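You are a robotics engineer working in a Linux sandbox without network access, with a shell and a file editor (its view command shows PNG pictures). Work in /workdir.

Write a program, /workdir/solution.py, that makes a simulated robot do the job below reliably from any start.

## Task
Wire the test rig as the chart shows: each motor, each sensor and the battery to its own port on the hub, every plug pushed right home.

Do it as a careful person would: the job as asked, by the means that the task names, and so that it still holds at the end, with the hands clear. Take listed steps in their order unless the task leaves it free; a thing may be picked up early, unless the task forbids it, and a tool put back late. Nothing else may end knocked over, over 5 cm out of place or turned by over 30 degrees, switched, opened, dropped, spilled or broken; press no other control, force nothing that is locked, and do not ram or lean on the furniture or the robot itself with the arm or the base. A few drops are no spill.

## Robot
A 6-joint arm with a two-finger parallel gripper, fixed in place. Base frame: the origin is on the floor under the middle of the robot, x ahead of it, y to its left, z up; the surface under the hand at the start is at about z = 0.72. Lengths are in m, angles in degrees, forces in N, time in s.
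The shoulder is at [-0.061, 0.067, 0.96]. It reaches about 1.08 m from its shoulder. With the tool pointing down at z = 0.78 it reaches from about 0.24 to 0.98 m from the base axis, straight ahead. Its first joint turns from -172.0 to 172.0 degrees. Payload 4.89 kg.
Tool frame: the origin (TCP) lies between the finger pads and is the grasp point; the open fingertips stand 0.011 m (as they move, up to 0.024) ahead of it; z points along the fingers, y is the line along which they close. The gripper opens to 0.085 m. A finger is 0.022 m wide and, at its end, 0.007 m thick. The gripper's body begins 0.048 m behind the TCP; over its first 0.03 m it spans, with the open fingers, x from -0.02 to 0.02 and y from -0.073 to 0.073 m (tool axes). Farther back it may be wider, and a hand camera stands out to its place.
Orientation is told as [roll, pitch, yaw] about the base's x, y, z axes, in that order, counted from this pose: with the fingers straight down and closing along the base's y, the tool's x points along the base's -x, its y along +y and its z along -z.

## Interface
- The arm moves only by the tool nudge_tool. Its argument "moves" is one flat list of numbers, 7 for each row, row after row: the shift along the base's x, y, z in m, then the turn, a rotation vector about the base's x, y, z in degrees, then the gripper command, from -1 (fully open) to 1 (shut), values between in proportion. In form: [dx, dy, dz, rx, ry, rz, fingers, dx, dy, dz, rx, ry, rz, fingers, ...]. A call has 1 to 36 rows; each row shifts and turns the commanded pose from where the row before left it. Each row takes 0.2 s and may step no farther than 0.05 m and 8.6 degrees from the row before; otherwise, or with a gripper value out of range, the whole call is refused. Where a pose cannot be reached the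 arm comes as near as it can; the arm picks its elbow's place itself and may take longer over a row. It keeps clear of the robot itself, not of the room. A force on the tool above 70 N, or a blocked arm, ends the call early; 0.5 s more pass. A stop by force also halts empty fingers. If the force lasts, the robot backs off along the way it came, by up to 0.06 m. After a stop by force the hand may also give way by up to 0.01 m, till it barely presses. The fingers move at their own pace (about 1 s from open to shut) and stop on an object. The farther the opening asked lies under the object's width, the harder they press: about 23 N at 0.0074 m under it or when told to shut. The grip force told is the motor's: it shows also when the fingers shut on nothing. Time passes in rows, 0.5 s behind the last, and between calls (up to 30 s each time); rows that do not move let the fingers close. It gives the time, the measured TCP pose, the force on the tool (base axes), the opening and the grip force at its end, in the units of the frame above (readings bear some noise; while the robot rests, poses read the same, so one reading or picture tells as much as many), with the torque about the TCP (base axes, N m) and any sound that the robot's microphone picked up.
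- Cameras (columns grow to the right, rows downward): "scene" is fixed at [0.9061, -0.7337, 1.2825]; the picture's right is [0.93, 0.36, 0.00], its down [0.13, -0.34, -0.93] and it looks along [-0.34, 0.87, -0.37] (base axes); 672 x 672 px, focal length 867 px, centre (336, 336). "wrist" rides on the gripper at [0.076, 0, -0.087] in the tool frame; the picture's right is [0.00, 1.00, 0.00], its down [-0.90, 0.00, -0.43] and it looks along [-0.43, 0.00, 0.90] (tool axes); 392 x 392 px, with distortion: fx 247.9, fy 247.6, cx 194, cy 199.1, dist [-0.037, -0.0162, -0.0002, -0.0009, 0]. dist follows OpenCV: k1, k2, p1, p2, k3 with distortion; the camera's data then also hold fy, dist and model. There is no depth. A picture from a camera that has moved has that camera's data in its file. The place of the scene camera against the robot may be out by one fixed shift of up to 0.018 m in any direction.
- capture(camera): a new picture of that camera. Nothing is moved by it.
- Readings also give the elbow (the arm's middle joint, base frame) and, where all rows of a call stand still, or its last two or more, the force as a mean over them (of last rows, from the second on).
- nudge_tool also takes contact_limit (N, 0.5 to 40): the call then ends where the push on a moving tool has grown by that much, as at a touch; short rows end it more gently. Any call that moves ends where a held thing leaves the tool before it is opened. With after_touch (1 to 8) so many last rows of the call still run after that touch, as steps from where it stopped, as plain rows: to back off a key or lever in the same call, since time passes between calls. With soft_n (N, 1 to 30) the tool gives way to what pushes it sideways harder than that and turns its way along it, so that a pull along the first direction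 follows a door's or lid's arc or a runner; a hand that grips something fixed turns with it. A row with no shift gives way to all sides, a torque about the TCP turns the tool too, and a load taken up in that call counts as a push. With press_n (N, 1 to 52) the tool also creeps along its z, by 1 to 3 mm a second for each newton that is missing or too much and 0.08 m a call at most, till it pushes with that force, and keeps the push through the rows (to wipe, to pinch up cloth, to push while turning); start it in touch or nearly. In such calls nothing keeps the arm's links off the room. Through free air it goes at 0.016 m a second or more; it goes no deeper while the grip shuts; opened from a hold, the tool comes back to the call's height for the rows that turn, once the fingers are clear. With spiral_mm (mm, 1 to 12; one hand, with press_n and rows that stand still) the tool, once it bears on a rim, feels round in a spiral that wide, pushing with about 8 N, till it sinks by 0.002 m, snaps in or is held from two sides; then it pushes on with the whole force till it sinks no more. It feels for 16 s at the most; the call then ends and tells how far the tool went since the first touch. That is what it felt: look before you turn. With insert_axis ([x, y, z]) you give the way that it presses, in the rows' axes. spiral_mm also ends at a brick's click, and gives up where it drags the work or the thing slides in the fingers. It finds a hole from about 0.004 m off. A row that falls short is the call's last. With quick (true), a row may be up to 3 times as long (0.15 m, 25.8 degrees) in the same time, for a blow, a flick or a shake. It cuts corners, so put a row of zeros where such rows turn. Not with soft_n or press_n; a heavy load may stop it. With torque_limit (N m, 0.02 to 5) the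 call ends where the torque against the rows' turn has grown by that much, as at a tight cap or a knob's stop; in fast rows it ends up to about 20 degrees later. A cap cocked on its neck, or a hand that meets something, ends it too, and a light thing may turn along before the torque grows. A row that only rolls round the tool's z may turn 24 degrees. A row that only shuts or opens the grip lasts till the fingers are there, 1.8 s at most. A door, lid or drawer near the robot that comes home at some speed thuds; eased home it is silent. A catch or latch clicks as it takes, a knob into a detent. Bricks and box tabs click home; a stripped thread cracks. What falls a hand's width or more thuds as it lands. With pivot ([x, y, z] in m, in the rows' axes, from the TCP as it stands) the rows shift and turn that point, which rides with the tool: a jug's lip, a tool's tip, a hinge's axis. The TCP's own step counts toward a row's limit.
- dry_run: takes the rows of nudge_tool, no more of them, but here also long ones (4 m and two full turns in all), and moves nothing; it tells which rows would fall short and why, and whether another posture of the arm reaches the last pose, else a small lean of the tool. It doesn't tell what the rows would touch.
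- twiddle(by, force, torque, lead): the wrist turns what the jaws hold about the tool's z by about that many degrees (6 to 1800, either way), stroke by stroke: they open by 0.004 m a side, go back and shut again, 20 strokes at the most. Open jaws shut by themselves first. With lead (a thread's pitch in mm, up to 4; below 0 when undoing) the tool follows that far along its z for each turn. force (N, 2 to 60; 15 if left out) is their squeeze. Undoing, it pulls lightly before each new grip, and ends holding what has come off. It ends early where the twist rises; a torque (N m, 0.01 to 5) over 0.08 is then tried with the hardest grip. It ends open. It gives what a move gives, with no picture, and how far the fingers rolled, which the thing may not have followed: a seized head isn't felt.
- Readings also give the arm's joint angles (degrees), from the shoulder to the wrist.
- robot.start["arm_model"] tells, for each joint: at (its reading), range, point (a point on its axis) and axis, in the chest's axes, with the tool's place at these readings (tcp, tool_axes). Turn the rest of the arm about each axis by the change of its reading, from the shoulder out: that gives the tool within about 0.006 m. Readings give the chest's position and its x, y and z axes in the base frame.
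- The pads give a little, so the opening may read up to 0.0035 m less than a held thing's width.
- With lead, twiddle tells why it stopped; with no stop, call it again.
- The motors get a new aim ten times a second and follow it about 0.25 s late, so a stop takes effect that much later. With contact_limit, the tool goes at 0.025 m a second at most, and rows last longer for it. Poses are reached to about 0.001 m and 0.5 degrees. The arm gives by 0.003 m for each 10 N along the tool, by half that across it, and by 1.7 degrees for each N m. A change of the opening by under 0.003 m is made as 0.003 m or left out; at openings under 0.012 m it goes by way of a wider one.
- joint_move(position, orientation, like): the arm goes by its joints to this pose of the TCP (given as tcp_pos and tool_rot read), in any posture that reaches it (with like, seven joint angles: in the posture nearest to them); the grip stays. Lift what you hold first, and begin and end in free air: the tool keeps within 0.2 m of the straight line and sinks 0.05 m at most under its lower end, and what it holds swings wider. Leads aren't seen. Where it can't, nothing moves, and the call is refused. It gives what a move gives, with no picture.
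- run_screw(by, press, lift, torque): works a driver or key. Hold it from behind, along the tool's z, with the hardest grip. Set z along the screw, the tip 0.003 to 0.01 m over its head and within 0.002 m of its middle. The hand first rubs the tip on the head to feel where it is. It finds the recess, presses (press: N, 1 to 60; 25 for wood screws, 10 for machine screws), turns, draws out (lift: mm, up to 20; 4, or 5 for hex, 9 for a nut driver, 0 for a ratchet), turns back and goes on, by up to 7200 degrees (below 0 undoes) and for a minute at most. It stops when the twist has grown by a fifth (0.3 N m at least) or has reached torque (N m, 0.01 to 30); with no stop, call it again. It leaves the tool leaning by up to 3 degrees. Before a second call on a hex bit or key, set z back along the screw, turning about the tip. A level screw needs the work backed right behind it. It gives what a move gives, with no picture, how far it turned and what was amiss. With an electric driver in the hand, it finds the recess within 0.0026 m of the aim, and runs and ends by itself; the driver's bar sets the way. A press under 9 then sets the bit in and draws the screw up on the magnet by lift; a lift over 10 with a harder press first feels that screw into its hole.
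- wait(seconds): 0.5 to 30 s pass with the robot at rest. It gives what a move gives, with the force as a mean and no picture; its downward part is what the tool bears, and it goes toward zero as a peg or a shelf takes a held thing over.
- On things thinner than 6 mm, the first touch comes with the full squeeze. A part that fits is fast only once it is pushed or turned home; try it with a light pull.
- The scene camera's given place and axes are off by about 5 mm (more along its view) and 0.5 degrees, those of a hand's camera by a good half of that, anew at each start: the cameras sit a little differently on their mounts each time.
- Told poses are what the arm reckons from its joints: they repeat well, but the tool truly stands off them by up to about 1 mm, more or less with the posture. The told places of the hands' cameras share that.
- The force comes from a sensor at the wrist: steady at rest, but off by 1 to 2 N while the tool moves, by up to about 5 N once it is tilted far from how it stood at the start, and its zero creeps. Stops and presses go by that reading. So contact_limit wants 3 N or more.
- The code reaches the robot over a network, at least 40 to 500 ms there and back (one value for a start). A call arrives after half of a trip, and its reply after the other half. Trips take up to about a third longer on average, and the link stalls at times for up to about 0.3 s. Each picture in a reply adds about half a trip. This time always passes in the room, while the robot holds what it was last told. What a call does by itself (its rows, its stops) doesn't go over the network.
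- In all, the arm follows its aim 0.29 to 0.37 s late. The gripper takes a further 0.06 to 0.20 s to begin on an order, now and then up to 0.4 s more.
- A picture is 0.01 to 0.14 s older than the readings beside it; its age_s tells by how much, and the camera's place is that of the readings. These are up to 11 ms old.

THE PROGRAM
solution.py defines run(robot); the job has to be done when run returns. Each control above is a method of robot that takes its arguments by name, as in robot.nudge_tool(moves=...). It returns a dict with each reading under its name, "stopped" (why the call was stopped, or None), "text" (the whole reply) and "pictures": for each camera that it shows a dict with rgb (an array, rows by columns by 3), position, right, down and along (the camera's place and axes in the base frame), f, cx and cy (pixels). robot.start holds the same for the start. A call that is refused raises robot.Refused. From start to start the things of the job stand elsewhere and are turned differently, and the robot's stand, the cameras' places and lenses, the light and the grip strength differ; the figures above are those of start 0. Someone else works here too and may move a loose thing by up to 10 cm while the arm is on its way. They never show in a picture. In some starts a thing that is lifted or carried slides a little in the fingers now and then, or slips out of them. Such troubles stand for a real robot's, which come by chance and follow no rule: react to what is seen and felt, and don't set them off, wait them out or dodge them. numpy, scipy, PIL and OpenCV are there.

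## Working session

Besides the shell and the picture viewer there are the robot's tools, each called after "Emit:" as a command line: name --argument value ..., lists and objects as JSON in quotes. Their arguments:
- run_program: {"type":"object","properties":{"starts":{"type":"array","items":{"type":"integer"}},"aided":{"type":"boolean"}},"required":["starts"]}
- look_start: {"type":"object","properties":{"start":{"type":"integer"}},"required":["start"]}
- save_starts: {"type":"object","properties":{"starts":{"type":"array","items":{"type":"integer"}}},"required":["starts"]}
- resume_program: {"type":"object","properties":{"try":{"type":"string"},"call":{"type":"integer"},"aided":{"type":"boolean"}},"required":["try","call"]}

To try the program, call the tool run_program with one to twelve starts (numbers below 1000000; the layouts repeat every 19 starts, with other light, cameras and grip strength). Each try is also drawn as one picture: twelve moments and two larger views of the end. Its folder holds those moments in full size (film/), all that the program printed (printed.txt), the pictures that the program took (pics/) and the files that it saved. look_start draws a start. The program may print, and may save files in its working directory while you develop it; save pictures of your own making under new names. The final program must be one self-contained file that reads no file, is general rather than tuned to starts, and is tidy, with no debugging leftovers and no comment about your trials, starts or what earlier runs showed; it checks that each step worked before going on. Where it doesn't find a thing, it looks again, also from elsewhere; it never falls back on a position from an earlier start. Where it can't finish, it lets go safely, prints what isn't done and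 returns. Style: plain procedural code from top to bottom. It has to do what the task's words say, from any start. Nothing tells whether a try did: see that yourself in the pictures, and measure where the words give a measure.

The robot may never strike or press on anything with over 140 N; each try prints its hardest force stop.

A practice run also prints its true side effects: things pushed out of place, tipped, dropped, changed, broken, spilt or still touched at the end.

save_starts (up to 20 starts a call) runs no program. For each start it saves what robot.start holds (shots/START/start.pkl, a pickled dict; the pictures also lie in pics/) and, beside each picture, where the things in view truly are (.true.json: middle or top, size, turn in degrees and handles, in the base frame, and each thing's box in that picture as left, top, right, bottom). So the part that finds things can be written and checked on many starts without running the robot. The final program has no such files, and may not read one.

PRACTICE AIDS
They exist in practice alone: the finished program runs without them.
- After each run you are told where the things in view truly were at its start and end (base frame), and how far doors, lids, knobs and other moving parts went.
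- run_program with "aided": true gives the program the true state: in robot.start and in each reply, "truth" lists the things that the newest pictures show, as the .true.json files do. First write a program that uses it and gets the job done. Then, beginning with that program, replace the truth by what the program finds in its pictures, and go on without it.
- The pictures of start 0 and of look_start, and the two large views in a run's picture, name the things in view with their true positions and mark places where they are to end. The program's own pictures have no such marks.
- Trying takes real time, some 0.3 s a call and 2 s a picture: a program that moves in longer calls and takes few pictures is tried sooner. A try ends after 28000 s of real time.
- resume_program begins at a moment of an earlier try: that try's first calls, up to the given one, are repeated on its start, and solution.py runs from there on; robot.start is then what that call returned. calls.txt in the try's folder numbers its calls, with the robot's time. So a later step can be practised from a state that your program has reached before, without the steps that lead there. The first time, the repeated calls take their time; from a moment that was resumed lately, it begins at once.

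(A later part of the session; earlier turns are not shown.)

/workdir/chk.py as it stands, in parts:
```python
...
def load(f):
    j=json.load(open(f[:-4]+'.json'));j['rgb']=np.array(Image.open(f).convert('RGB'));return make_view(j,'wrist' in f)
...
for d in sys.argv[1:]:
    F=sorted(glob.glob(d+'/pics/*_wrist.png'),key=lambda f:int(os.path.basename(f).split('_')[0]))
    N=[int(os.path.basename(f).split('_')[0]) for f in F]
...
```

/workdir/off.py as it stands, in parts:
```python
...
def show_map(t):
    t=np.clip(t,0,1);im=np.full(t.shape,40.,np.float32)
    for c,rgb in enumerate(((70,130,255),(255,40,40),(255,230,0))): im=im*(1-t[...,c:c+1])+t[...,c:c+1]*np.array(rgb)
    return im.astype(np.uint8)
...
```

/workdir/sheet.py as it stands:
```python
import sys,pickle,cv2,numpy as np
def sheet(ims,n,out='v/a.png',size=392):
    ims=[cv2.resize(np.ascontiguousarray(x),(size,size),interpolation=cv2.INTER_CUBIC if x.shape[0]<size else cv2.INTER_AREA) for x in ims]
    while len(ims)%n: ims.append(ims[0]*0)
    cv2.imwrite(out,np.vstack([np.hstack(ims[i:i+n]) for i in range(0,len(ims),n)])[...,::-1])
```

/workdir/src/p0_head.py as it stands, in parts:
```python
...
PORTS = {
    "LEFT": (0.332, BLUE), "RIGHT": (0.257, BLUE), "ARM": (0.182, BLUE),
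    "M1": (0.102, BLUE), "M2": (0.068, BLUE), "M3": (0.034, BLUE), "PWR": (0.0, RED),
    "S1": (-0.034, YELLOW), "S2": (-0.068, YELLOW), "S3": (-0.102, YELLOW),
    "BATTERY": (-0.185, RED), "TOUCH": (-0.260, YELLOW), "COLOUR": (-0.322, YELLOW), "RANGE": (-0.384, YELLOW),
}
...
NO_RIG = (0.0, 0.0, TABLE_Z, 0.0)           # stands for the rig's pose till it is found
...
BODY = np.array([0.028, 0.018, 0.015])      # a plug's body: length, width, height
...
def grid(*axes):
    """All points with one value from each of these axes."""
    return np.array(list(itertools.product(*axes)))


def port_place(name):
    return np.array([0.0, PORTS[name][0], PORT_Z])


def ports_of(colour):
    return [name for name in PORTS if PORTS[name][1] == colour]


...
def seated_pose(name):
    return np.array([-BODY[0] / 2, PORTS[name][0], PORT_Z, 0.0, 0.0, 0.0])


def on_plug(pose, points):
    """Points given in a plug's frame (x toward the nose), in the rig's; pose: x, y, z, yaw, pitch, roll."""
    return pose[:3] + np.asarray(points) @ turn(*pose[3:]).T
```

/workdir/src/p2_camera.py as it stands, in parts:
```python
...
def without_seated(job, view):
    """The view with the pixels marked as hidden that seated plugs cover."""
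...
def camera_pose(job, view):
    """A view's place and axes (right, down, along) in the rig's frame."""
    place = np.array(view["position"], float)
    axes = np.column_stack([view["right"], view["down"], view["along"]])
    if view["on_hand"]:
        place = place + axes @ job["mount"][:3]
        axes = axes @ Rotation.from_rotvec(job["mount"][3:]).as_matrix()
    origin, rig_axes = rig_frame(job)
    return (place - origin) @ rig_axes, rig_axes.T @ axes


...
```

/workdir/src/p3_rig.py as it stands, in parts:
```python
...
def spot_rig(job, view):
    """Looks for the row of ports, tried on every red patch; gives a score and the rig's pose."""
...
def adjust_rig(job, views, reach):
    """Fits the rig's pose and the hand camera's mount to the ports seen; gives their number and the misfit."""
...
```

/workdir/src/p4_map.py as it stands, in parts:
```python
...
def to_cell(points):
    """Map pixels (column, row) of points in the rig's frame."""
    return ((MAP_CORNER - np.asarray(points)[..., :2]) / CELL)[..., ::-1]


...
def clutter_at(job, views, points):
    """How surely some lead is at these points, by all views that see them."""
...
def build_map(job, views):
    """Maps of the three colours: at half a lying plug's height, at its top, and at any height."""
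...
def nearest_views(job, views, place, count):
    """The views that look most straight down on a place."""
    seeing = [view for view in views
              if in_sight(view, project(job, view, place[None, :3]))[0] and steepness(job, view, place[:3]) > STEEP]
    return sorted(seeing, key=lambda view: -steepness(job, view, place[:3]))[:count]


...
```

View /workdir/v/a.png

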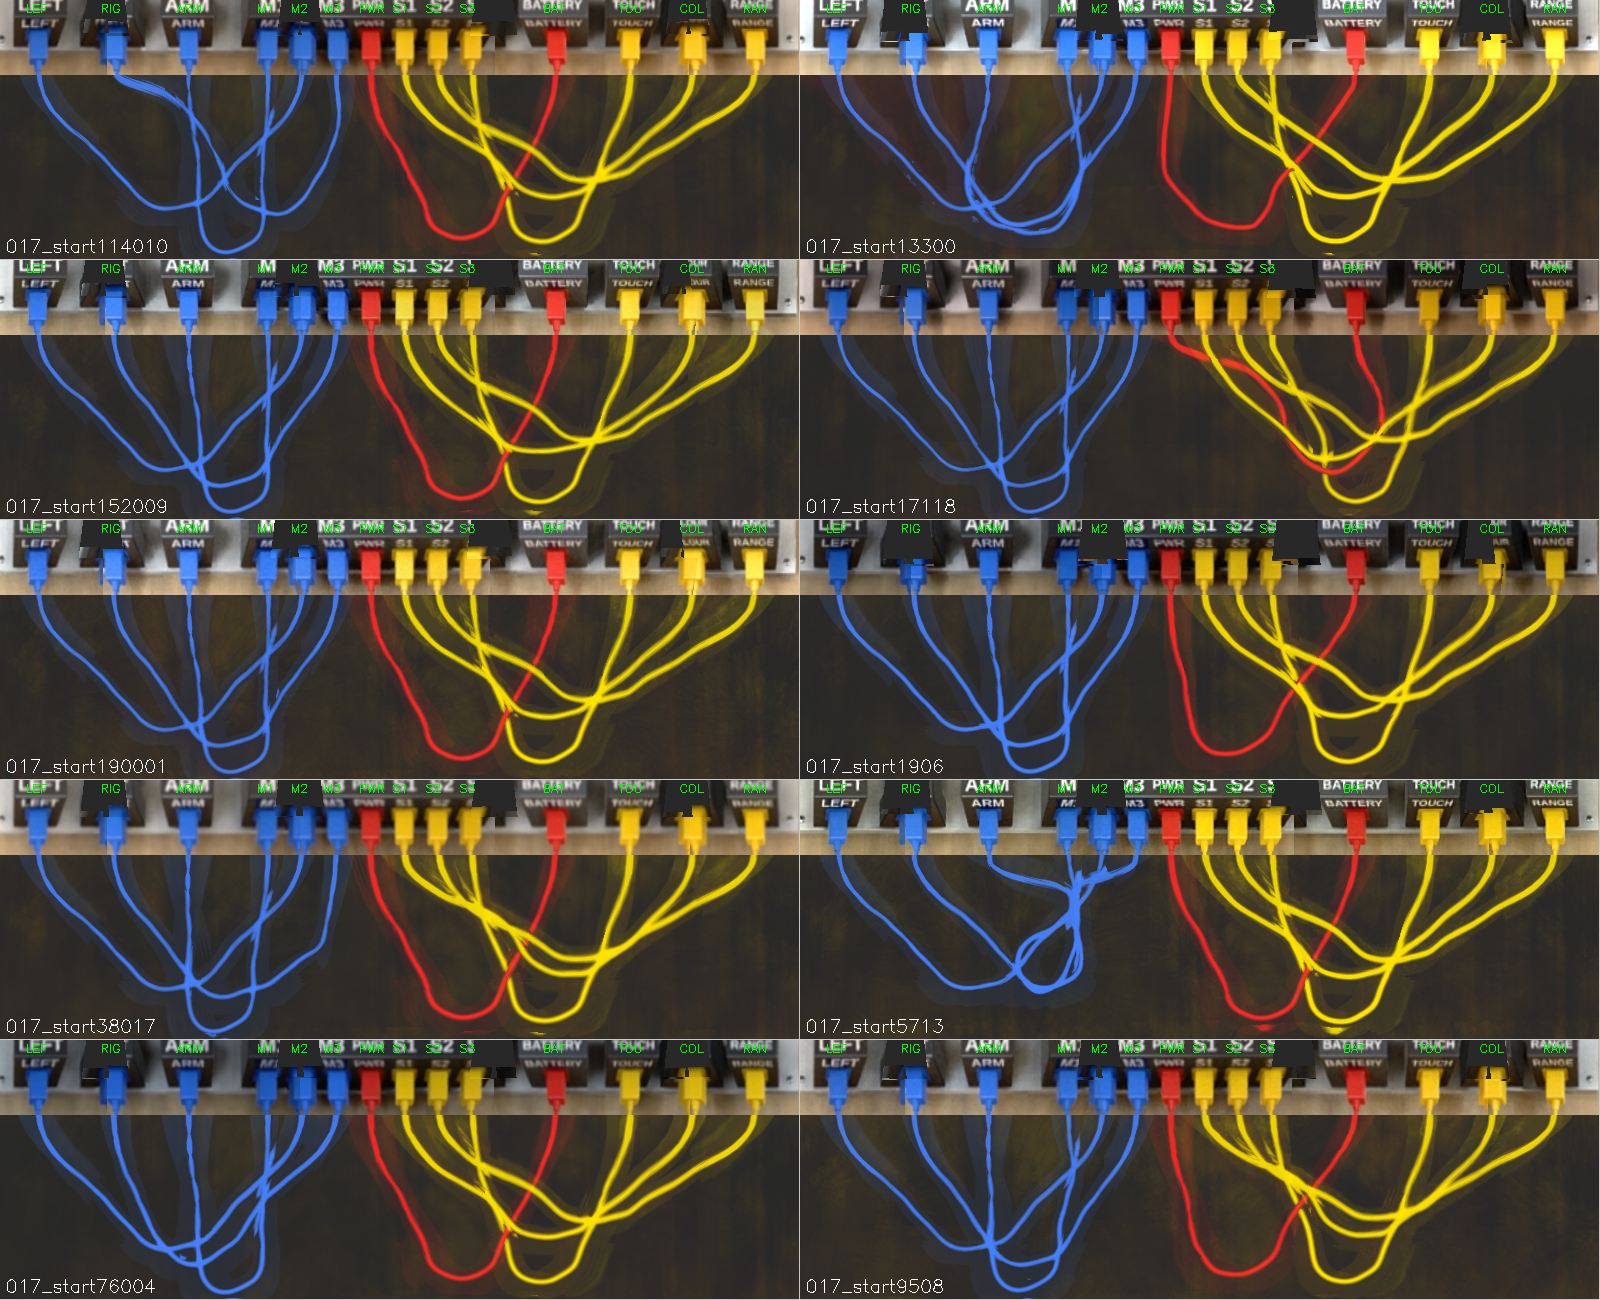

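```bash
cd /workdir && cat > chk2.py <<'EOF'
exec(open('chk.py').read().split('out=[]')[0])
out=[]
for d in sys.argv[1:]:
    F=sorted(glob.glob(d+'/pics/*_wrist.png'),key=lambda f:int(os.path.basename(f).split('_')[0]))[1:]
    job=dict(rig=np.array(NO_RIG),mount=np.zeros(6),seated=[],plugs={})
    V=[load(f) for f in F[:16]];job['rig']=spot_rig(job,V[0])[1];adjust_rig(job,V[:1],0.012);adjust_rig(job,V,0.008);adjust_rig(job,V,0.004)
    G=[[]]
    for f in F[17:]:
        if abs(json.load(open(f[:-4]+'.json'))['position'][2]-0.997)<0.012: G[-1].append(f)
        elif G[-1]: G.append([])
    pick=None
    for g in G:
        if len(g)<6: continue
        V=[load(f) for f in g[-12:]];job['seated']=[];n=0
        for name in ports_of(YELLOW):
            home=seated_pose(name);near=nearest_views(job,V,home,3)
            if near and clutter_at(job,near,on_plug(home,grid((-0.01,-0.004),(-0.004,0.004),[BODY[2]/2]))).mean()>0.6: job['seated'].append(name)
        if len(job['seated'])==4: pick=V,list(job['seated']),g[-1]
        if len(job['seated'])==6: break
    V,job['seated'],f=pick
    im=show_map(build_map(job,[without_seated(job,v) for v in V])['above'])[25:285,600:1080].copy()
    for n in PORTS: cv2.putText(im,n[:3],(int(to_cell(port_place(n))[0])-612,12),0,0.4,(255,255,255),1)
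    cv2.putText(im,d[5:]+' '+os.path.basename(f)[:-10],(5,252),0,0.6,(255,255,255),1);im[-1]=200;im[:,-1]=200;out.append(im)
while len(out)%4: out.append(out[0]*0)
cv2.imwrite('v/a.png',np.vstack([np.hstack(out[i:i+4]) for i in range(0,len(out),4)])[...,::-1])
EOF
python3 chk2.py runs/017_start*; python3 - <<'EOF'
exec(open('/workdir/off.py').read())
import re
for d in sorted(glob.glob('/workdir/runs/01[56]_start*')):
    t=open(d+'/notes.txt').read();o=[float(x) for x in re.findall(r'offset (-?[\d.]+)',t)]
    H=collections.Counter();f=open(d+'/log.pkl','rb')
    while True:
        try: n,k,r=pickle.load(f)
        except Exception: break
        for l in r.get('text','').splitlines():
            if 'heard' in l: H[l.strip()[:40]]+=1
        if r.get('stopped') and 'left' in str(r['stopped']): H['LEFT:'+str(r['stopped'])[:30]]+=1
    print(d[-11:],'slides',[x for x in o if abs(x)>1.3],dict(H))
EOF
```

```text
015_start20 slides [] {'heard: snap': 14}
015_start21 slides [] {'heard: snap': 14}
015_start22 slides [] {'heard: snap': 14}
015_start24 slides [] {'heard: snap': 14}
015_start26 slides [] {'heard: snap': 14}
015_start30 slides [] {'heard: snap': 14}
015_start31 slides [1.5] {'heard: snap': 14}
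015_start38 slides [] {'heard: snap': 14}
015_start42 slides [] {'heard: snap': 14}
015_start44 slides [] {'heard: snap': 14}
016_start34 slides [] {'heard: snap': 14}
016_start37 slides [] {'heard: snap': 14}
016_start46 slides [] {'heard: snap': 14}
016_start47 slides [] {'heard: snap': 14}
016_start48 slides [] {'heard: snap': 14}
016_start51 slides [1.5] {'heard: snap': 14}
016_start52 slides [] {'heard: snap': 14}
016_start54 slides [] {'heard: snap': 14}
016_start55 slides [-5.3] {'heard: snap': 14}
016_start57 slides [] {'heard: snap': 14}
```

View /workdir/v/a.png

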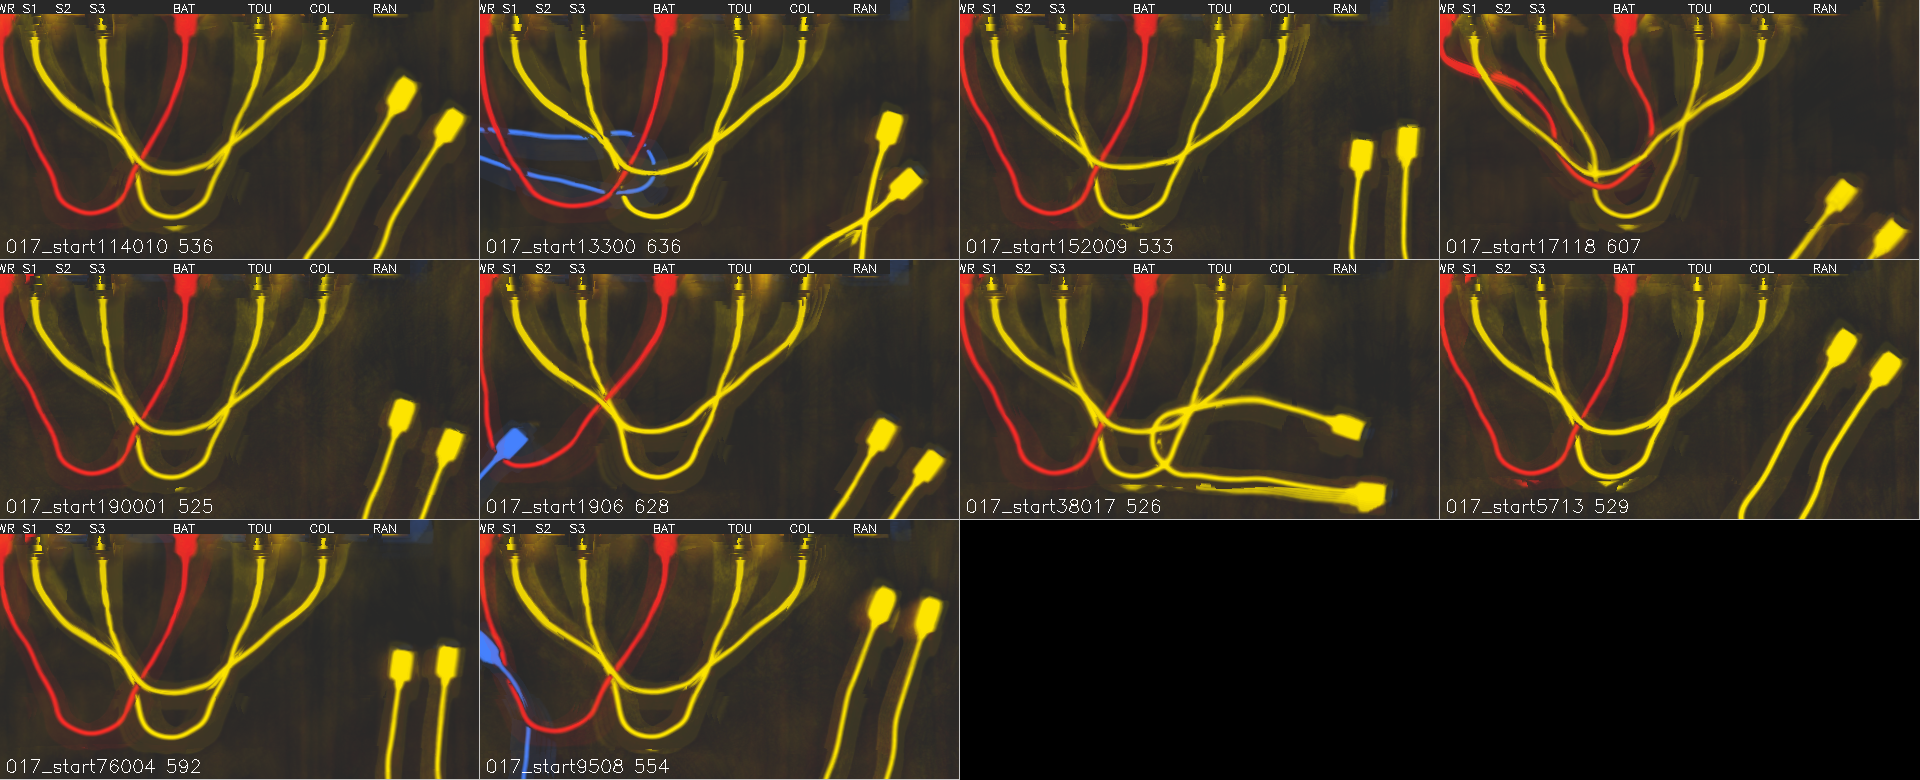

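Emit:
run_program --starts '[247002,266003,285005,304007,323011,342012,361014,380015,399016,418006]'

```text
start 247002: the program ran to its end; ended at 2058 s after 1059 calls; force stops 0; side effects: none; picture: runs/018_start247002/film.png
truly, at the start (base frame, m): blue lead middle [0.322, 0.619, 0.723]; blue plug middle [0.434, 0.679, 0.727], turned -73.0 degrees; blue plug middle [0.448, 0.631, 0.727], turned -73.0 degrees; blue lead middle [0.384, 0.342, 0.724]; blue plug middle [0.482, 0.422, 0.727], turned -62.0 degrees; blue plug middle [0.506, 0.378, 0.727], turned -62.0 degrees; blue lead middle [0.467, 0.366, 0.723]; blue plug middle [0.566, 0.446, 0.727], turned -62.0 degrees; blue plug middle [0.589, 0.401, 0.727], turned -62.0 degrees; red lead middle [0.594, 0.325, 0.723]; red plug middle [0.665, 0.429, 0.727], turned -46.0 degrees; red plug middle [0.7, 0.392, 0.727], turned -46.0 degrees; yellow lead middle [0.669, 0.183, 0.724]; yellow plug middle [0.706, 0.311, 0.727], turned -22.0 degrees; yellow plug middle [0.742, 0.272, 0.727], turned -20.0 degrees; yellow lead middle [0.729, 0.149, 0.724]
truly, at the end (base frame, m): blue lead middle [0.479, 0.507, 0.739]; blue plug middle [0.459, 0.675, 0.752], turned -45.0 degrees; blue plug middle [0.646, 0.488, 0.752], turned -45.0 degrees; blue lead middle [0.512, 0.464, 0.737]; blue plug middle [0.512, 0.622, 0.752], turned -45.0 degrees; blue plug middle [0.67, 0.464, 0.752], turned -45.0 degrees; blue lead middle [0.505, 0.456, 0.733]; blue plug middle [0.565, 0.569, 0.752], turned -45.0 degrees; blue plug middle [0.622, 0.512, 0.752], turned -45.0 degrees; red lead middle [0.677, 0.293, 0.735]; red plug middle [0.693, 0.439, 0.752], turned -45.0 degrees; red plug middle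 [0.824, 0.308, 0.752], turned -45.0 degrees; yellow lead middle [0.737, 0.23, 0.733]; yellow plug middle [0.765, 0.367, 0.752], turned -45.0 degrees; yellow plug middle [0.877, 0.255, 0.752], turned -45.0 degrees; yellow lead middle [0.752, 0.244, 0.737]
All seven leads are wired as the chart shows.

start 266003: the program ran to its end; ended at 1546 s after 1028 calls; force stops 0; side effects: none; picture: runs/018_start266003/film.png
truly, at the start (base frame, m): blue lead middle [0.291, 0.526, 0.724]; blue plug middle [0.334, 0.645, 0.727], turned -31.0 degrees; blue plug middle [0.377, 0.62, 0.727], turned -31.0 degrees; blue lead middle [0.367, 0.568, 0.723]; blue plug middle [0.468, 0.644, 0.727], turned -63.0 degrees; blue plug middle [0.49, 0.6, 0.727], turned -64.0 degrees; blue lead middle [0.465, 0.375, 0.723]; blue plug middle [0.518, 0.49, 0.727], turned -35.0 degrees; blue plug middle [0.559, 0.461, 0.727], turned -35.0 degrees; red lead middle [0.535, 0.323, 0.723]; red plug middle [0.62, 0.416, 0.727], turned -55.0 degrees; red plug middle [0.649, 0.375, 0.727], turned -55.0 degrees; yellow lead middle [0.64, 0.302, 0.723]; yellow plug middle [0.699, 0.416, 0.727], turned -51.0 degrees; yellow plug middle [0.73, 0.377, 0.727], turned -51.0 degrees; yellow lead middle [0.673, 0.172, 0.723]
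truly, at the end (base frame, m): blue lead middle [0.444, 0.542, 0.739]; blue plug middle [0.424, 0.71, 0.752], turned -45.0 degrees; blue plug middle [0.611, 0.523, 0.752], turned -45.0 degrees; blue lead middle [0.477, 0.499, 0.737]; blue plug middle [0.477, 0.657, 0.752], turned -45.0 degrees; blue plug middle [0.635, 0.499, 0.752], turned -45.0 degrees; blue lead middle [0.473, 0.488, 0.733]; blue plug middle [0.53, 0.604, 0.752], turned -45.0 degrees; blue plug middle [0.587, 0.548, 0.752], turned -46.0 degrees; red lead middle [0.642, 0.328, 0.734]; red plug middle [0.658, 0.474, 0.752], turned -45.0 degrees; red plug middle [0.789, 0.343, 0.752], turned -45.0 degrees; yellow lead middle [0.713, 0.257, 0.732]; yellow plug middle [0.73, 0.402, 0.752], turned -45.0 degrees; yellow plug middle [0.842, 0.29, 0.752], turned -45.0 degrees; yellow lead middle [0.715, 0.28, 0.738]
All seven leads are wired as the chart shows.

start 285005: the program ran to its end; ended at 1757 s after 1059 calls; force stops 0; side effects: none; picture: runs/018_start285005/film.png
truly, at the start (base frame, m): blue lead middle [0.358, 0.585, 0.725]; blue plug middle [0.42, 0.7, 0.727], turned -38.0 degrees; blue plug middle [0.454, 0.663, 0.727], turned -40.0 degrees; blue lead middle [0.368, 0.501, 0.724]; blue plug middle [0.452, 0.591, 0.727], turned -57.0 degrees; blue plug middle [0.488, 0.554, 0.727], turned -54.0 degrees; blue lead middle [0.506, 0.485, 0.725]; blue plug middle [0.538, 0.604, 0.727], turned -30.0 degrees; blue plug middle [0.585, 0.587, 0.727], turned -29.0 degrees; red lead middle [0.529, 0.435, 0.723]; red plug middle [0.634, 0.504, 0.727], turned -61.0 degrees; red plug middle [0.652, 0.458, 0.727], turned -69.0 degrees; yellow lead middle [0.648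, 0.283, 0.723]; yellow plug middle [0.697, 0.389, 0.727], turned -22.0 degrees; yellow plug middle [0.743, 0.371, 0.727], turned -22.0 degrees; yellow lead middle [0.622, 0.184, 0.723]
truly, at the end (base frame, m): blue lead middle [0.483, 0.581, 0.743]; blue plug middle [0.646, 0.559, 0.752], turned -46.0 degrees; blue lead middle [0.536, 0.539, 0.741]; blue plug middle [0.67, 0.535, 0.752], turned -46.0 degrees; blue lead middle [0.506, 0.526, 0.732]; blue plug middle [0.565, 0.639, 0.752], turned -45.0 degrees; blue plug middle [0.622, 0.583, 0.752], turned -45.0 degrees; red lead middle [0.677, 0.363, 0.735]; red plug middle [0.693, 0.509, 0.752], turned -45.0 degrees; red plug middle [0.824, 0.379, 0.752], turned -45.0 degrees; yellow lead middle [0.73, 0.311, 0.733]; yellow plug middle [0.765, 0.437, 0.752], turned -45.0 degrees; yellow plug middle [0.877, 0.325, 0.752], turned -45.0 degrees; yellow lead middle [0.751, 0.314, 0.738]; yellow plug middle [0.717, 0.485, 0.752], turned -45.0 degrees; yellow plug middle [0.921, 0.281, 0.752], turned -45.0 degrees
All seven leads are wired as the chart shows.

start 304007: the program ran to its end; ended at 1976 s after 1211 calls; force stops 0; side effects: none; picture: runs/018_start304007/film.png
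truly, at the start (base frame, m): blue lead middle [0.358, 0.525, 0.723]; blue plug middle [0.426, 0.635, 0.727], turned -41.0 degrees; blue plug middle [0.46, 0.597, 0.727], turned -47.0 degrees; blue lead middle [0.435, 0.497, 0.723]; blue plug middle [0.516, 0.593, 0.727], turned -52.0 degrees; blue plug middle [0.548, 0.556, 0.727], turned -52.0 degrees; blue lead middle [0.542, 0.312, 0.723]; blue plug middle [0.607, 0.422, 0.727], turned -42.0 degrees; blue plug middle [0.644, 0.388, 0.727], turned -42.0 degrees; red lead middle [0.623, 0.295, 0.723]; red plug middle [0.707, 0.388, 0.727], turned -53.0 degrees; red plug middle [0.737, 0.348, 0.727], turned -53.0 degrees; yellow lead middle [0.675, 0.135, 0.723]; yellow plug middle [0.716, 0.253, 0.727], turned -31.0 degrees; yellow plug middle [0.759, 0.228, 0.727], turned -31.0 degrees; yellow lead middle [0.768, 0.171, 0.723]
truly, at the end (base frame, m): blue lead middle [0.514, 0.472, 0.739]; blue plug middle [0.495, 0.639, 0.752], turned -45.0 degrees; blue plug middle [0.681, 0.453, 0.752], turned -46.0 degrees; blue lead middle [0.548, 0.428, 0.737]; blue plug middle [0.548, 0.586, 0.752], turned -45.0 degrees; blue plug middle [0.706, 0.429, 0.752], turned -45.0 degrees; blue lead middle [0.542, 0.419, 0.733]; blue plug middle [0.601, 0.533, 0.752], turned -45.0 degrees; blue plug middle [0.657, 0.477, 0.752], turned -45.0 degrees; red lead middle [0.712, 0.257, 0.735]; red plug middle [0.728, 0.403, 0.752], turned -45.0 degrees; red plug middle [0.859, 0.272, 0.752], turned -45.0 degrees; yellow lead middle [0.772, 0.195, 0.733]; yellow plug middle [0.8, 0.331, 0.752], turned -45.0 degrees; yellow plug middle [0.912, 0.219, 0.752], turned -45.0 degrees; yellow lead middle [0.789, 0.206, 0.738]
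All seven leads are wired as the chart shows.

start 323011: the program ran to its end; ended at 1564 s after 1075 calls; force stops 0; side effects: none; picture: runs/018_start323011/film.png
truly, at the start (base frame, m): blue lead middle [0.33, 0.608, 0.723]; blue plug middle [0.338, 0.734, 0.727], turned -15.0 degrees; blue plug middle [0.386, 0.722, 0.727], turned -15.0 degrees; blue lead middle [0.363, 0.516, 0.723]; blue plug middle [0.407, 0.635, 0.727], turned -32.0 degrees; blue plug middle [0.449, 0.609, 0.727], turned -32.0 degrees; blue lead middle [0.498, 0.442, 0.723]; blue plug middle [0.542, 0.561, 0.727], turned -32.0 degrees; blue plug middle [0.584, 0.534, 0.727], turned -32.0 degrees; red lead middle [0.524, 0.346, 0.723]; red plug middle [0.577, 0.46, 0.727], turned -36.0 degrees; red plug middle [0.617, 0.43, 0.727], turned -36.0 degrees; yellow lead middle [0.633, 0.25, 0.725]; yellow plug middle [0.644, 0.373, 0.727], turned -20.0 degrees; yellow plug middle [0.696, 0.361, 0.728], turned -19.0 degrees; yellow lead middle [0.641, 0.257, 0.724]
truly, at the end (base frame, m): blue lead middle [0.444, 0.613, 0.739]; blue plug middle [0.424, 0.781, 0.752], turned -45.0 degrees; blue plug middle [0.611, 0.594, 0.752], turned -45.0 degrees; blue lead middle [0.478, 0.57, 0.737]; blue plug middle [0.477, 0.728, 0.752], turned -45.0 degrees; blue plug middle [0.635, 0.57, 0.752], turned -45.0 degrees; blue lead middle [0.473, 0.559, 0.733]; blue plug middle [0.53, 0.674, 0.752], turned -45.0 degrees; blue plug middle [0.587, 0.618, 0.752], turned -45.0 degrees; red lead middle [0.642, 0.399, 0.735]; red plug middle [0.658, 0.545, 0.752], turned -45.0 degrees; red plug middle [0.789, 0.414, 0.752], turned -45.0 degrees; yellow lead middle [0.712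, 0.373, 0.741]; yellow plug middle [0.73, 0.472, 0.752], turned -45.0 degrees; yellow plug middle [0.842, 0.36, 0.752], turned -45.0 degrees; yellow lead middle [0.73, 0.346, 0.738]
All seven leads are wired as the chart shows.

start 342012: the program ran to its end; ended at 1809 s after 1033 calls; force stops 0; side effects: none; picture: runs/018_start342012/film.png
truly, at the start (base frame, m): blue lead middle [0.267, 0.54, 0.724]; blue plug middle [0.284, 0.672, 0.727], turned -20.0 degrees; blue plug middle [0.326, 0.645, 0.727], turned -14.0 degrees; blue lead middle [0.247, 0.496, 0.724]; blue plug middle [0.359, 0.557, 0.728], turned -74.0 degrees; blue plug middle [0.372, 0.51, 0.727], turned -77.0 degrees; blue lead middle [0.356, 0.385, 0.723]; blue plug middle [0.423, 0.493, 0.727], turned -43.0 degrees; blue plug middle [0.459, 0.459, 0.727], turned -43.0 degrees; red lead middle [0.433, 0.313, 0.723]; red plug middle [0.489, 0.425, 0.727], turned -38.0 degrees; red plug middle [0.529, 0.394, 0.727], turned -38.0 degrees; yellow lead middle [0.556, 0.223, 0.723]; yellow plug middle [0.587, 0.342, 0.727], turned -22.0 degrees; yellow plug middle [0.633, 0.323, 0.727], turned -22.0 degrees; yellow lead middle [0.57, 0.097, 0.723]
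truly, at the end (base frame, m): blue lead middle [0.373, 0.542, 0.739]; blue plug middle [0.353, 0.71, 0.752], turned -45.0 degrees; blue plug middle [0.54, 0.523, 0.752], turned -45.0 degrees; blue lead middle [0.407, 0.499, 0.737]; blue plug middle [0.406, 0.657, 0.752], turned -45.0 degrees; blue plug middle [0.564, 0.499, 0.752], turned -46.0 degrees; blue lead middle [0.403, 0.487, 0.733]; blue plug middle [0.459, 0.604, 0.752], turned -45.0 degrees; blue plug middle [0.516, 0.548, 0.752], turned -45.0 degrees; red lead middle [0.572, 0.327, 0.735]; red plug middle [0.587, 0.474, 0.752], turned -45.0 degrees; red plug middle [0.718, 0.343, 0.752], turned -45.0 degrees; yellow lead middle [0.63, 0.267, 0.733]; yellow plug middle [0.659, 0.402, 0.752], turned -45.0 degrees; yellow plug middle [0.771, 0.29, 0.752], turned -45.0 degrees; yellow lead middle [0.645, 0.279, 0.739]
All seven leads are wired as the chart shows.

start 361014: the program ran to its end; ended at 1628 s after 1083 calls; force stops 0; side effects: none; picture: runs/018_start361014/film.png
truly, at the start (base frame, m): blue lead middle [0.221, 0.564, 0.723]; blue plug middle [0.329, 0.632, 0.727], turned -46.0 degrees; blue lead middle [0.264, 0.489, 0.723]; blue plug middle [0.365, 0.566, 0.727], turned -64.0 degrees; blue plug middle [0.387, 0.521, 0.727], turned -64.0 degrees; blue lead middle [0.377, 0.324, 0.723]; blue plug middle [0.4, 0.449, 0.727], turned -22.0 degrees; blue plug middle [0.446, 0.43, 0.727], turned -22.0 degrees; red lead middle [0.438, 0.265, 0.723]; red plug middle [0.495, 0.378, 0.727], turned -38.0 degrees; red plug middle [0.532, 0.346, 0.727], turned -39.0 degrees; yellow lead middle [0.444, 0.229, 0.725]; yellow plug middle [0.563, 0.301, 0.727],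 turned -64.0 degrees; yellow plug middle [0.553, 0.241, 0.727], turned -58.0 degrees; yellow lead middle [0.571, 0.09, 0.724]; yellow plug middle [0.606, 0.21, 0.727], turned -28.0 degrees
truly, at the end (base frame, m): blue lead middle [0.338, 0.507, 0.739]; blue plug middle [0.318, 0.675, 0.752], turned -45.0 degrees; blue plug middle [0.504, 0.488, 0.752], turned -46.0 degrees; blue lead middle [0.371, 0.464, 0.737]; blue plug middle [0.371, 0.622, 0.752], turned -45.0 degrees; blue plug middle [0.529, 0.464, 0.752], turned -45.0 degrees; blue lead middle [0.368, 0.451, 0.734]; blue plug middle [0.424, 0.569, 0.752], turned -45.0 degrees; blue plug middle [0.481, 0.512, 0.752], turned -45.0 degrees; red lead middle [0.536, 0.293, 0.735]; red plug middle [0.552, 0.439, 0.752], turned -45.0 degrees; red plug middle [0.682, 0.308, 0.752], turned -45.0 degrees; yellow lead middle [0.595, 0.231, 0.733]; yellow plug middle [0.623, 0.367, 0.752], turned -45.0 degrees; yellow plug middle [0.735, 0.255, 0.752], turned -45.0 degrees; yellow lead middle [0.61, 0.243, 0.739]
All seven leads are wired as the chart shows.

start 380015: the program ran to its end; ended at 1789 s after 1069 calls; force stops 0; side effects: none; picture: runs/018_start380015/film.png
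truly, at the start (base frame, m): blue lead middle [0.368, 0.555, 0.723]; blue plug middle [0.417, 0.672, 0.727], turned -34.0 degrees; blue plug middle [0.459, 0.644, 0.727], turned -34.0 degrees; blue lead middle [0.434, 0.51, 0.723]; blue plug middle [0.505, 0.615, 0.727], turned -46.0 degrees; blue plug middle [0.54, 0.58, 0.727], turned -46.0 degrees; blue lead middle [0.524, 0.439, 0.723]; blue plug middle [0.586, 0.548, 0.727], turned -37.0 degrees; blue plug middle [0.625, 0.519, 0.727], turned -43.0 degrees; red lead middle [0.582, 0.389, 0.723]; red plug middle [0.667, 0.481, 0.727], turned -56.0 degrees; red plug middle [0.697, 0.441, 0.727], turned -54.0 degrees; yellow lead middle [0.685, 0.328, 0.723]; yellow plug middle [0.755, 0.432, 0.727], turned -45.0 degrees; yellow plug middle [0.79, 0.397, 0.727], turned -45.0 degrees; yellow lead middle [0.635, 0.208, 0.723]
truly, at the end (base frame, m): blue lead middle [0.479, 0.578, 0.739]; blue plug middle [0.46, 0.745, 0.752], turned -45.0 degrees; blue plug middle [0.646, 0.559, 0.752], turned -45.0 degrees; blue lead middle [0.513, 0.534, 0.737]; blue plug middle [0.513, 0.692, 0.752], turned -45.0 degrees; blue plug middle [0.67, 0.535, 0.752], turned -45.0 degrees; blue lead middle [0.51, 0.521, 0.733]; blue plug middle [0.566, 0.639, 0.752], turned -45.0 degrees; blue plug middle [0.622, 0.583, 0.752], turned -45.0 degrees; red lead middle [0.677, 0.363, 0.735]; red plug middle [0.693, 0.509, 0.752], turned -45.0 degrees; red plug middle [0.824, 0.378, 0.752], turned -45.0 degrees; yellow lead middle [0.736, 0.302, 0.733]; yellow plug middle [0.765, 0.437, 0.752], turned -45.0 degrees; yellow plug middle [0.877, 0.325, 0.752], turned -45.0 degrees; yellow lead middle [0.751, 0.314, 0.739]
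All seven leads are wired as the chart shows.

start 399016: the program ran to its end; ended at 1929 s after 1102 calls; force stops 0; side effects: none; picture: runs/018_start399016/film.png
truly, at the start (base frame, m): blue lead middle [0.232, 0.362, 0.723]; blue plug middle [0.335, 0.437, 0.727], turned -65.0 degrees; blue plug middle [0.356, 0.392, 0.727], turned -65.0 degrees; blue lead middle [0.371, 0.41, 0.729]; blue plug middle [0.489, 0.453, 0.727], turned -82.0 degrees; blue plug middle [0.497, 0.403, 0.727], turned -82.0 degrees; blue lead middle [0.418, 0.29, 0.723]; blue plug middle [0.534, 0.342, 0.727], turned -77.0 degrees; blue plug middle [0.545, 0.293, 0.727], turned -77.0 degrees; red lead middle [0.566, 0.144, 0.723]; red plug middle [0.593, 0.266, 0.727], turned -24.0 degrees; red plug middle [0.639, 0.246, 0.727], turned -24.0 degrees; yellow lead middle [0.646, 0.107, 0.723]; yellow plug middle [0.693, 0.22, 0.727], turned -28.0 degrees; yellow plug middle [0.737, 0.196, 0.727], turned -28.0 degrees; yellow lead middle [0.628, -0.028, 0.723]
truly, at the end (base frame, m): blue lead middle [0.444, 0.401, 0.74]; blue plug middle [0.424, 0.569, 0.752], turned -45.0 degrees; blue plug middle [0.611, 0.382, 0.752], turned -45.0 degrees; blue lead middle [0.475, 0.358, 0.737]; blue plug middle [0.477, 0.516, 0.752], turned -45.0 degrees; blue plug middle [0.635, 0.358, 0.752], turned -46.0 degrees; blue lead middle [0.472, 0.347, 0.733]; blue plug middle [0.53, 0.463, 0.752], turned -45.0 degrees; blue plug middle [0.587, 0.406, 0.752], turned -45.0 degrees; red lead middle [0.642, 0.187, 0.735]; red plug middle [0.658, 0.333, 0.752], turned -45.0 degrees; red plug middle [0.789, 0.202, 0.752], turned -45.0 degrees; yellow lead middle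 [0.698, 0.128, 0.733]; yellow plug middle [0.73, 0.26, 0.752], turned -45.0 degrees; yellow plug middle [0.842, 0.149, 0.752], turned -45.0 degrees; yellow lead middle [0.716, 0.137, 0.739]
All seven leads are wired as the chart shows.

start 418006: the program ran to its end; ended at 1865 s after 1210 calls; force stops 0; side effects: none; picture: runs/018_start418006/film.png
truly, at the start (base frame, m): blue lead middle [0.309, 0.621, 0.723]; blue plug middle [0.423, 0.677, 0.727], turned -75.0 degrees; blue plug middle [0.436, 0.629, 0.727], turned -75.0 degrees; blue lead middle [0.378, 0.538, 0.723]; blue plug middle [0.49, 0.598, 0.727], turned -73.0 degrees; blue plug middle [0.505, 0.55, 0.727], turned -73.0 degrees; blue lead middle [0.474, 0.39, 0.724]; blue plug middle [0.533, 0.503, 0.727], turned -39.0 degrees; blue plug middle [0.573, 0.469, 0.728], turned -38.0 degrees; red lead middle [0.566, 0.431, 0.723]; red plug middle [0.598, 0.553, 0.727], turned -28.0 degrees; red plug middle [0.643, 0.53, 0.727], turned -27.0 degrees; yellow lead middle [0.625, 0.244, 0.724]; yellow plug middle [0.691, 0.352, 0.727], turned -45.0 degrees; yellow plug middle [0.726, 0.316, 0.727], turned -45.0 degrees; yellow lead middle [0.682, 0.281, 0.723]
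truly, at the end (base frame, m): blue lead middle [0.479, 0.578, 0.739]; blue plug middle [0.459, 0.745, 0.752], turned -45.0 degrees; blue plug middle [0.646, 0.559, 0.752], turned -46.0 degrees; blue lead middle [0.513, 0.534, 0.737]; blue plug middle [0.512, 0.692, 0.752], turned -45.0 degrees; blue plug middle [0.67, 0.535, 0.752], turned -45.0 degrees; blue lead middle [0.509, 0.522, 0.734]; blue plug middle [0.622, 0.583, 0.752], turned -45.0 degrees; red lead middle [0.671, 0.37, 0.735]; red plug middle [0.693, 0.509, 0.752], turned -45.0 degrees; red plug middle [0.824, 0.379, 0.752], turned -45.0 degrees; yellow lead middle [0.738, 0.299, 0.733]; yellow plug middle [0.765, 0.437, 0.752], turned -45.0 degrees; yellow plug middle [0.877, 0.325, 0.752], turned -45.0 degrees; yellow lead middle [0.751, 0.315, 0.736]; yellow plug middle [0.717, 0.485, 0.752], turned -45.0 degrees
All seven leads are wired as the chart shows.
```

```bash
cd /workdir && python3 chk.py runs/018_start* && cp v/a.png v/b.png && python3 chk2.py runs/018_start* && for d in runs/018_start*; do cmp $d/solution.py solution.py; done; md5sum solution.py
```

```text
018_start247002 51 10 stand-out mm [-0.6 -0.5 -0.8 -1.1 -0.5 -0.9 -0.5 -0.5 -0.9 -0.8 -1.  -1.9 -0.8 -1.1]
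018_start266003 52 10 stand-out mm [-0.7 -0.5 -0.4 -0.5  0.1 -0.2 -0.   0.1 -0.1  0.1 -0.2  0.  -0.1 -0.4]
018_start285005 50 10 stand-out mm [-0.8 -0.4 -0.8 -0.8 -0.2 -0.5 -0.4 -0.4 -0.8 -0.6 -1.  -1.8 -1.1 -0.9]
018_start304007 52 10 stand-out mm [-0.7 -0.4 -0.7 -0.8 -0.3 -0.8 -0.6 -0.4 -0.9 -0.9 -1.  -1.2 -0.9 -0.8]
018_start323011 50 10 stand-out mm [-0.7 -0.5 -0.6 -0.7 -0.1 -0.2 -0.3 -0.4 -0.8 -0.7 -0.7 -0.8 -0.5 -0.9]
018_start342012 51 10 stand-out mm [-0.3 -0.1 -0.1 -0.2  0.1 -0.2 -0.1 -0.2 -0.6 -0.5 -0.5 -0.7 -0.3 -0.8]
018_start361014 54 10 stand-out mm [-1.3 -0.5 -0.6 -0.8 -0.1 -0.6 -0.2 -0.3 -0.6 -0.6 -0.7 -1.1 -0.6 -1. ]
018_start380015 54 10 stand-out mm [-0.6 -0.3 -0.5 -1.2 -0.4 -0.7 -0.4 -0.3 -0.4 -0.3 -0.8 -1.3 -0.7 -1.1]
018_start399016 53 10 stand-out mm [-0.9 -0.3 -0.4 -0.6  0.  -0.3 -0.1 -0.3 -0.8 -0.6 -0.6 -1.1 -0.7 -1.1]
018_start418006 50 10 stand-out mm [-0.7 -0.5 -0.7 -0.9 -0.4 -0.6 -0.5 -0.6 -0.8 -0.8 -1.1 -2.1 -1.  -1. ]
0d8938e6f3283594af8e8e73f4038777  solution.py
```

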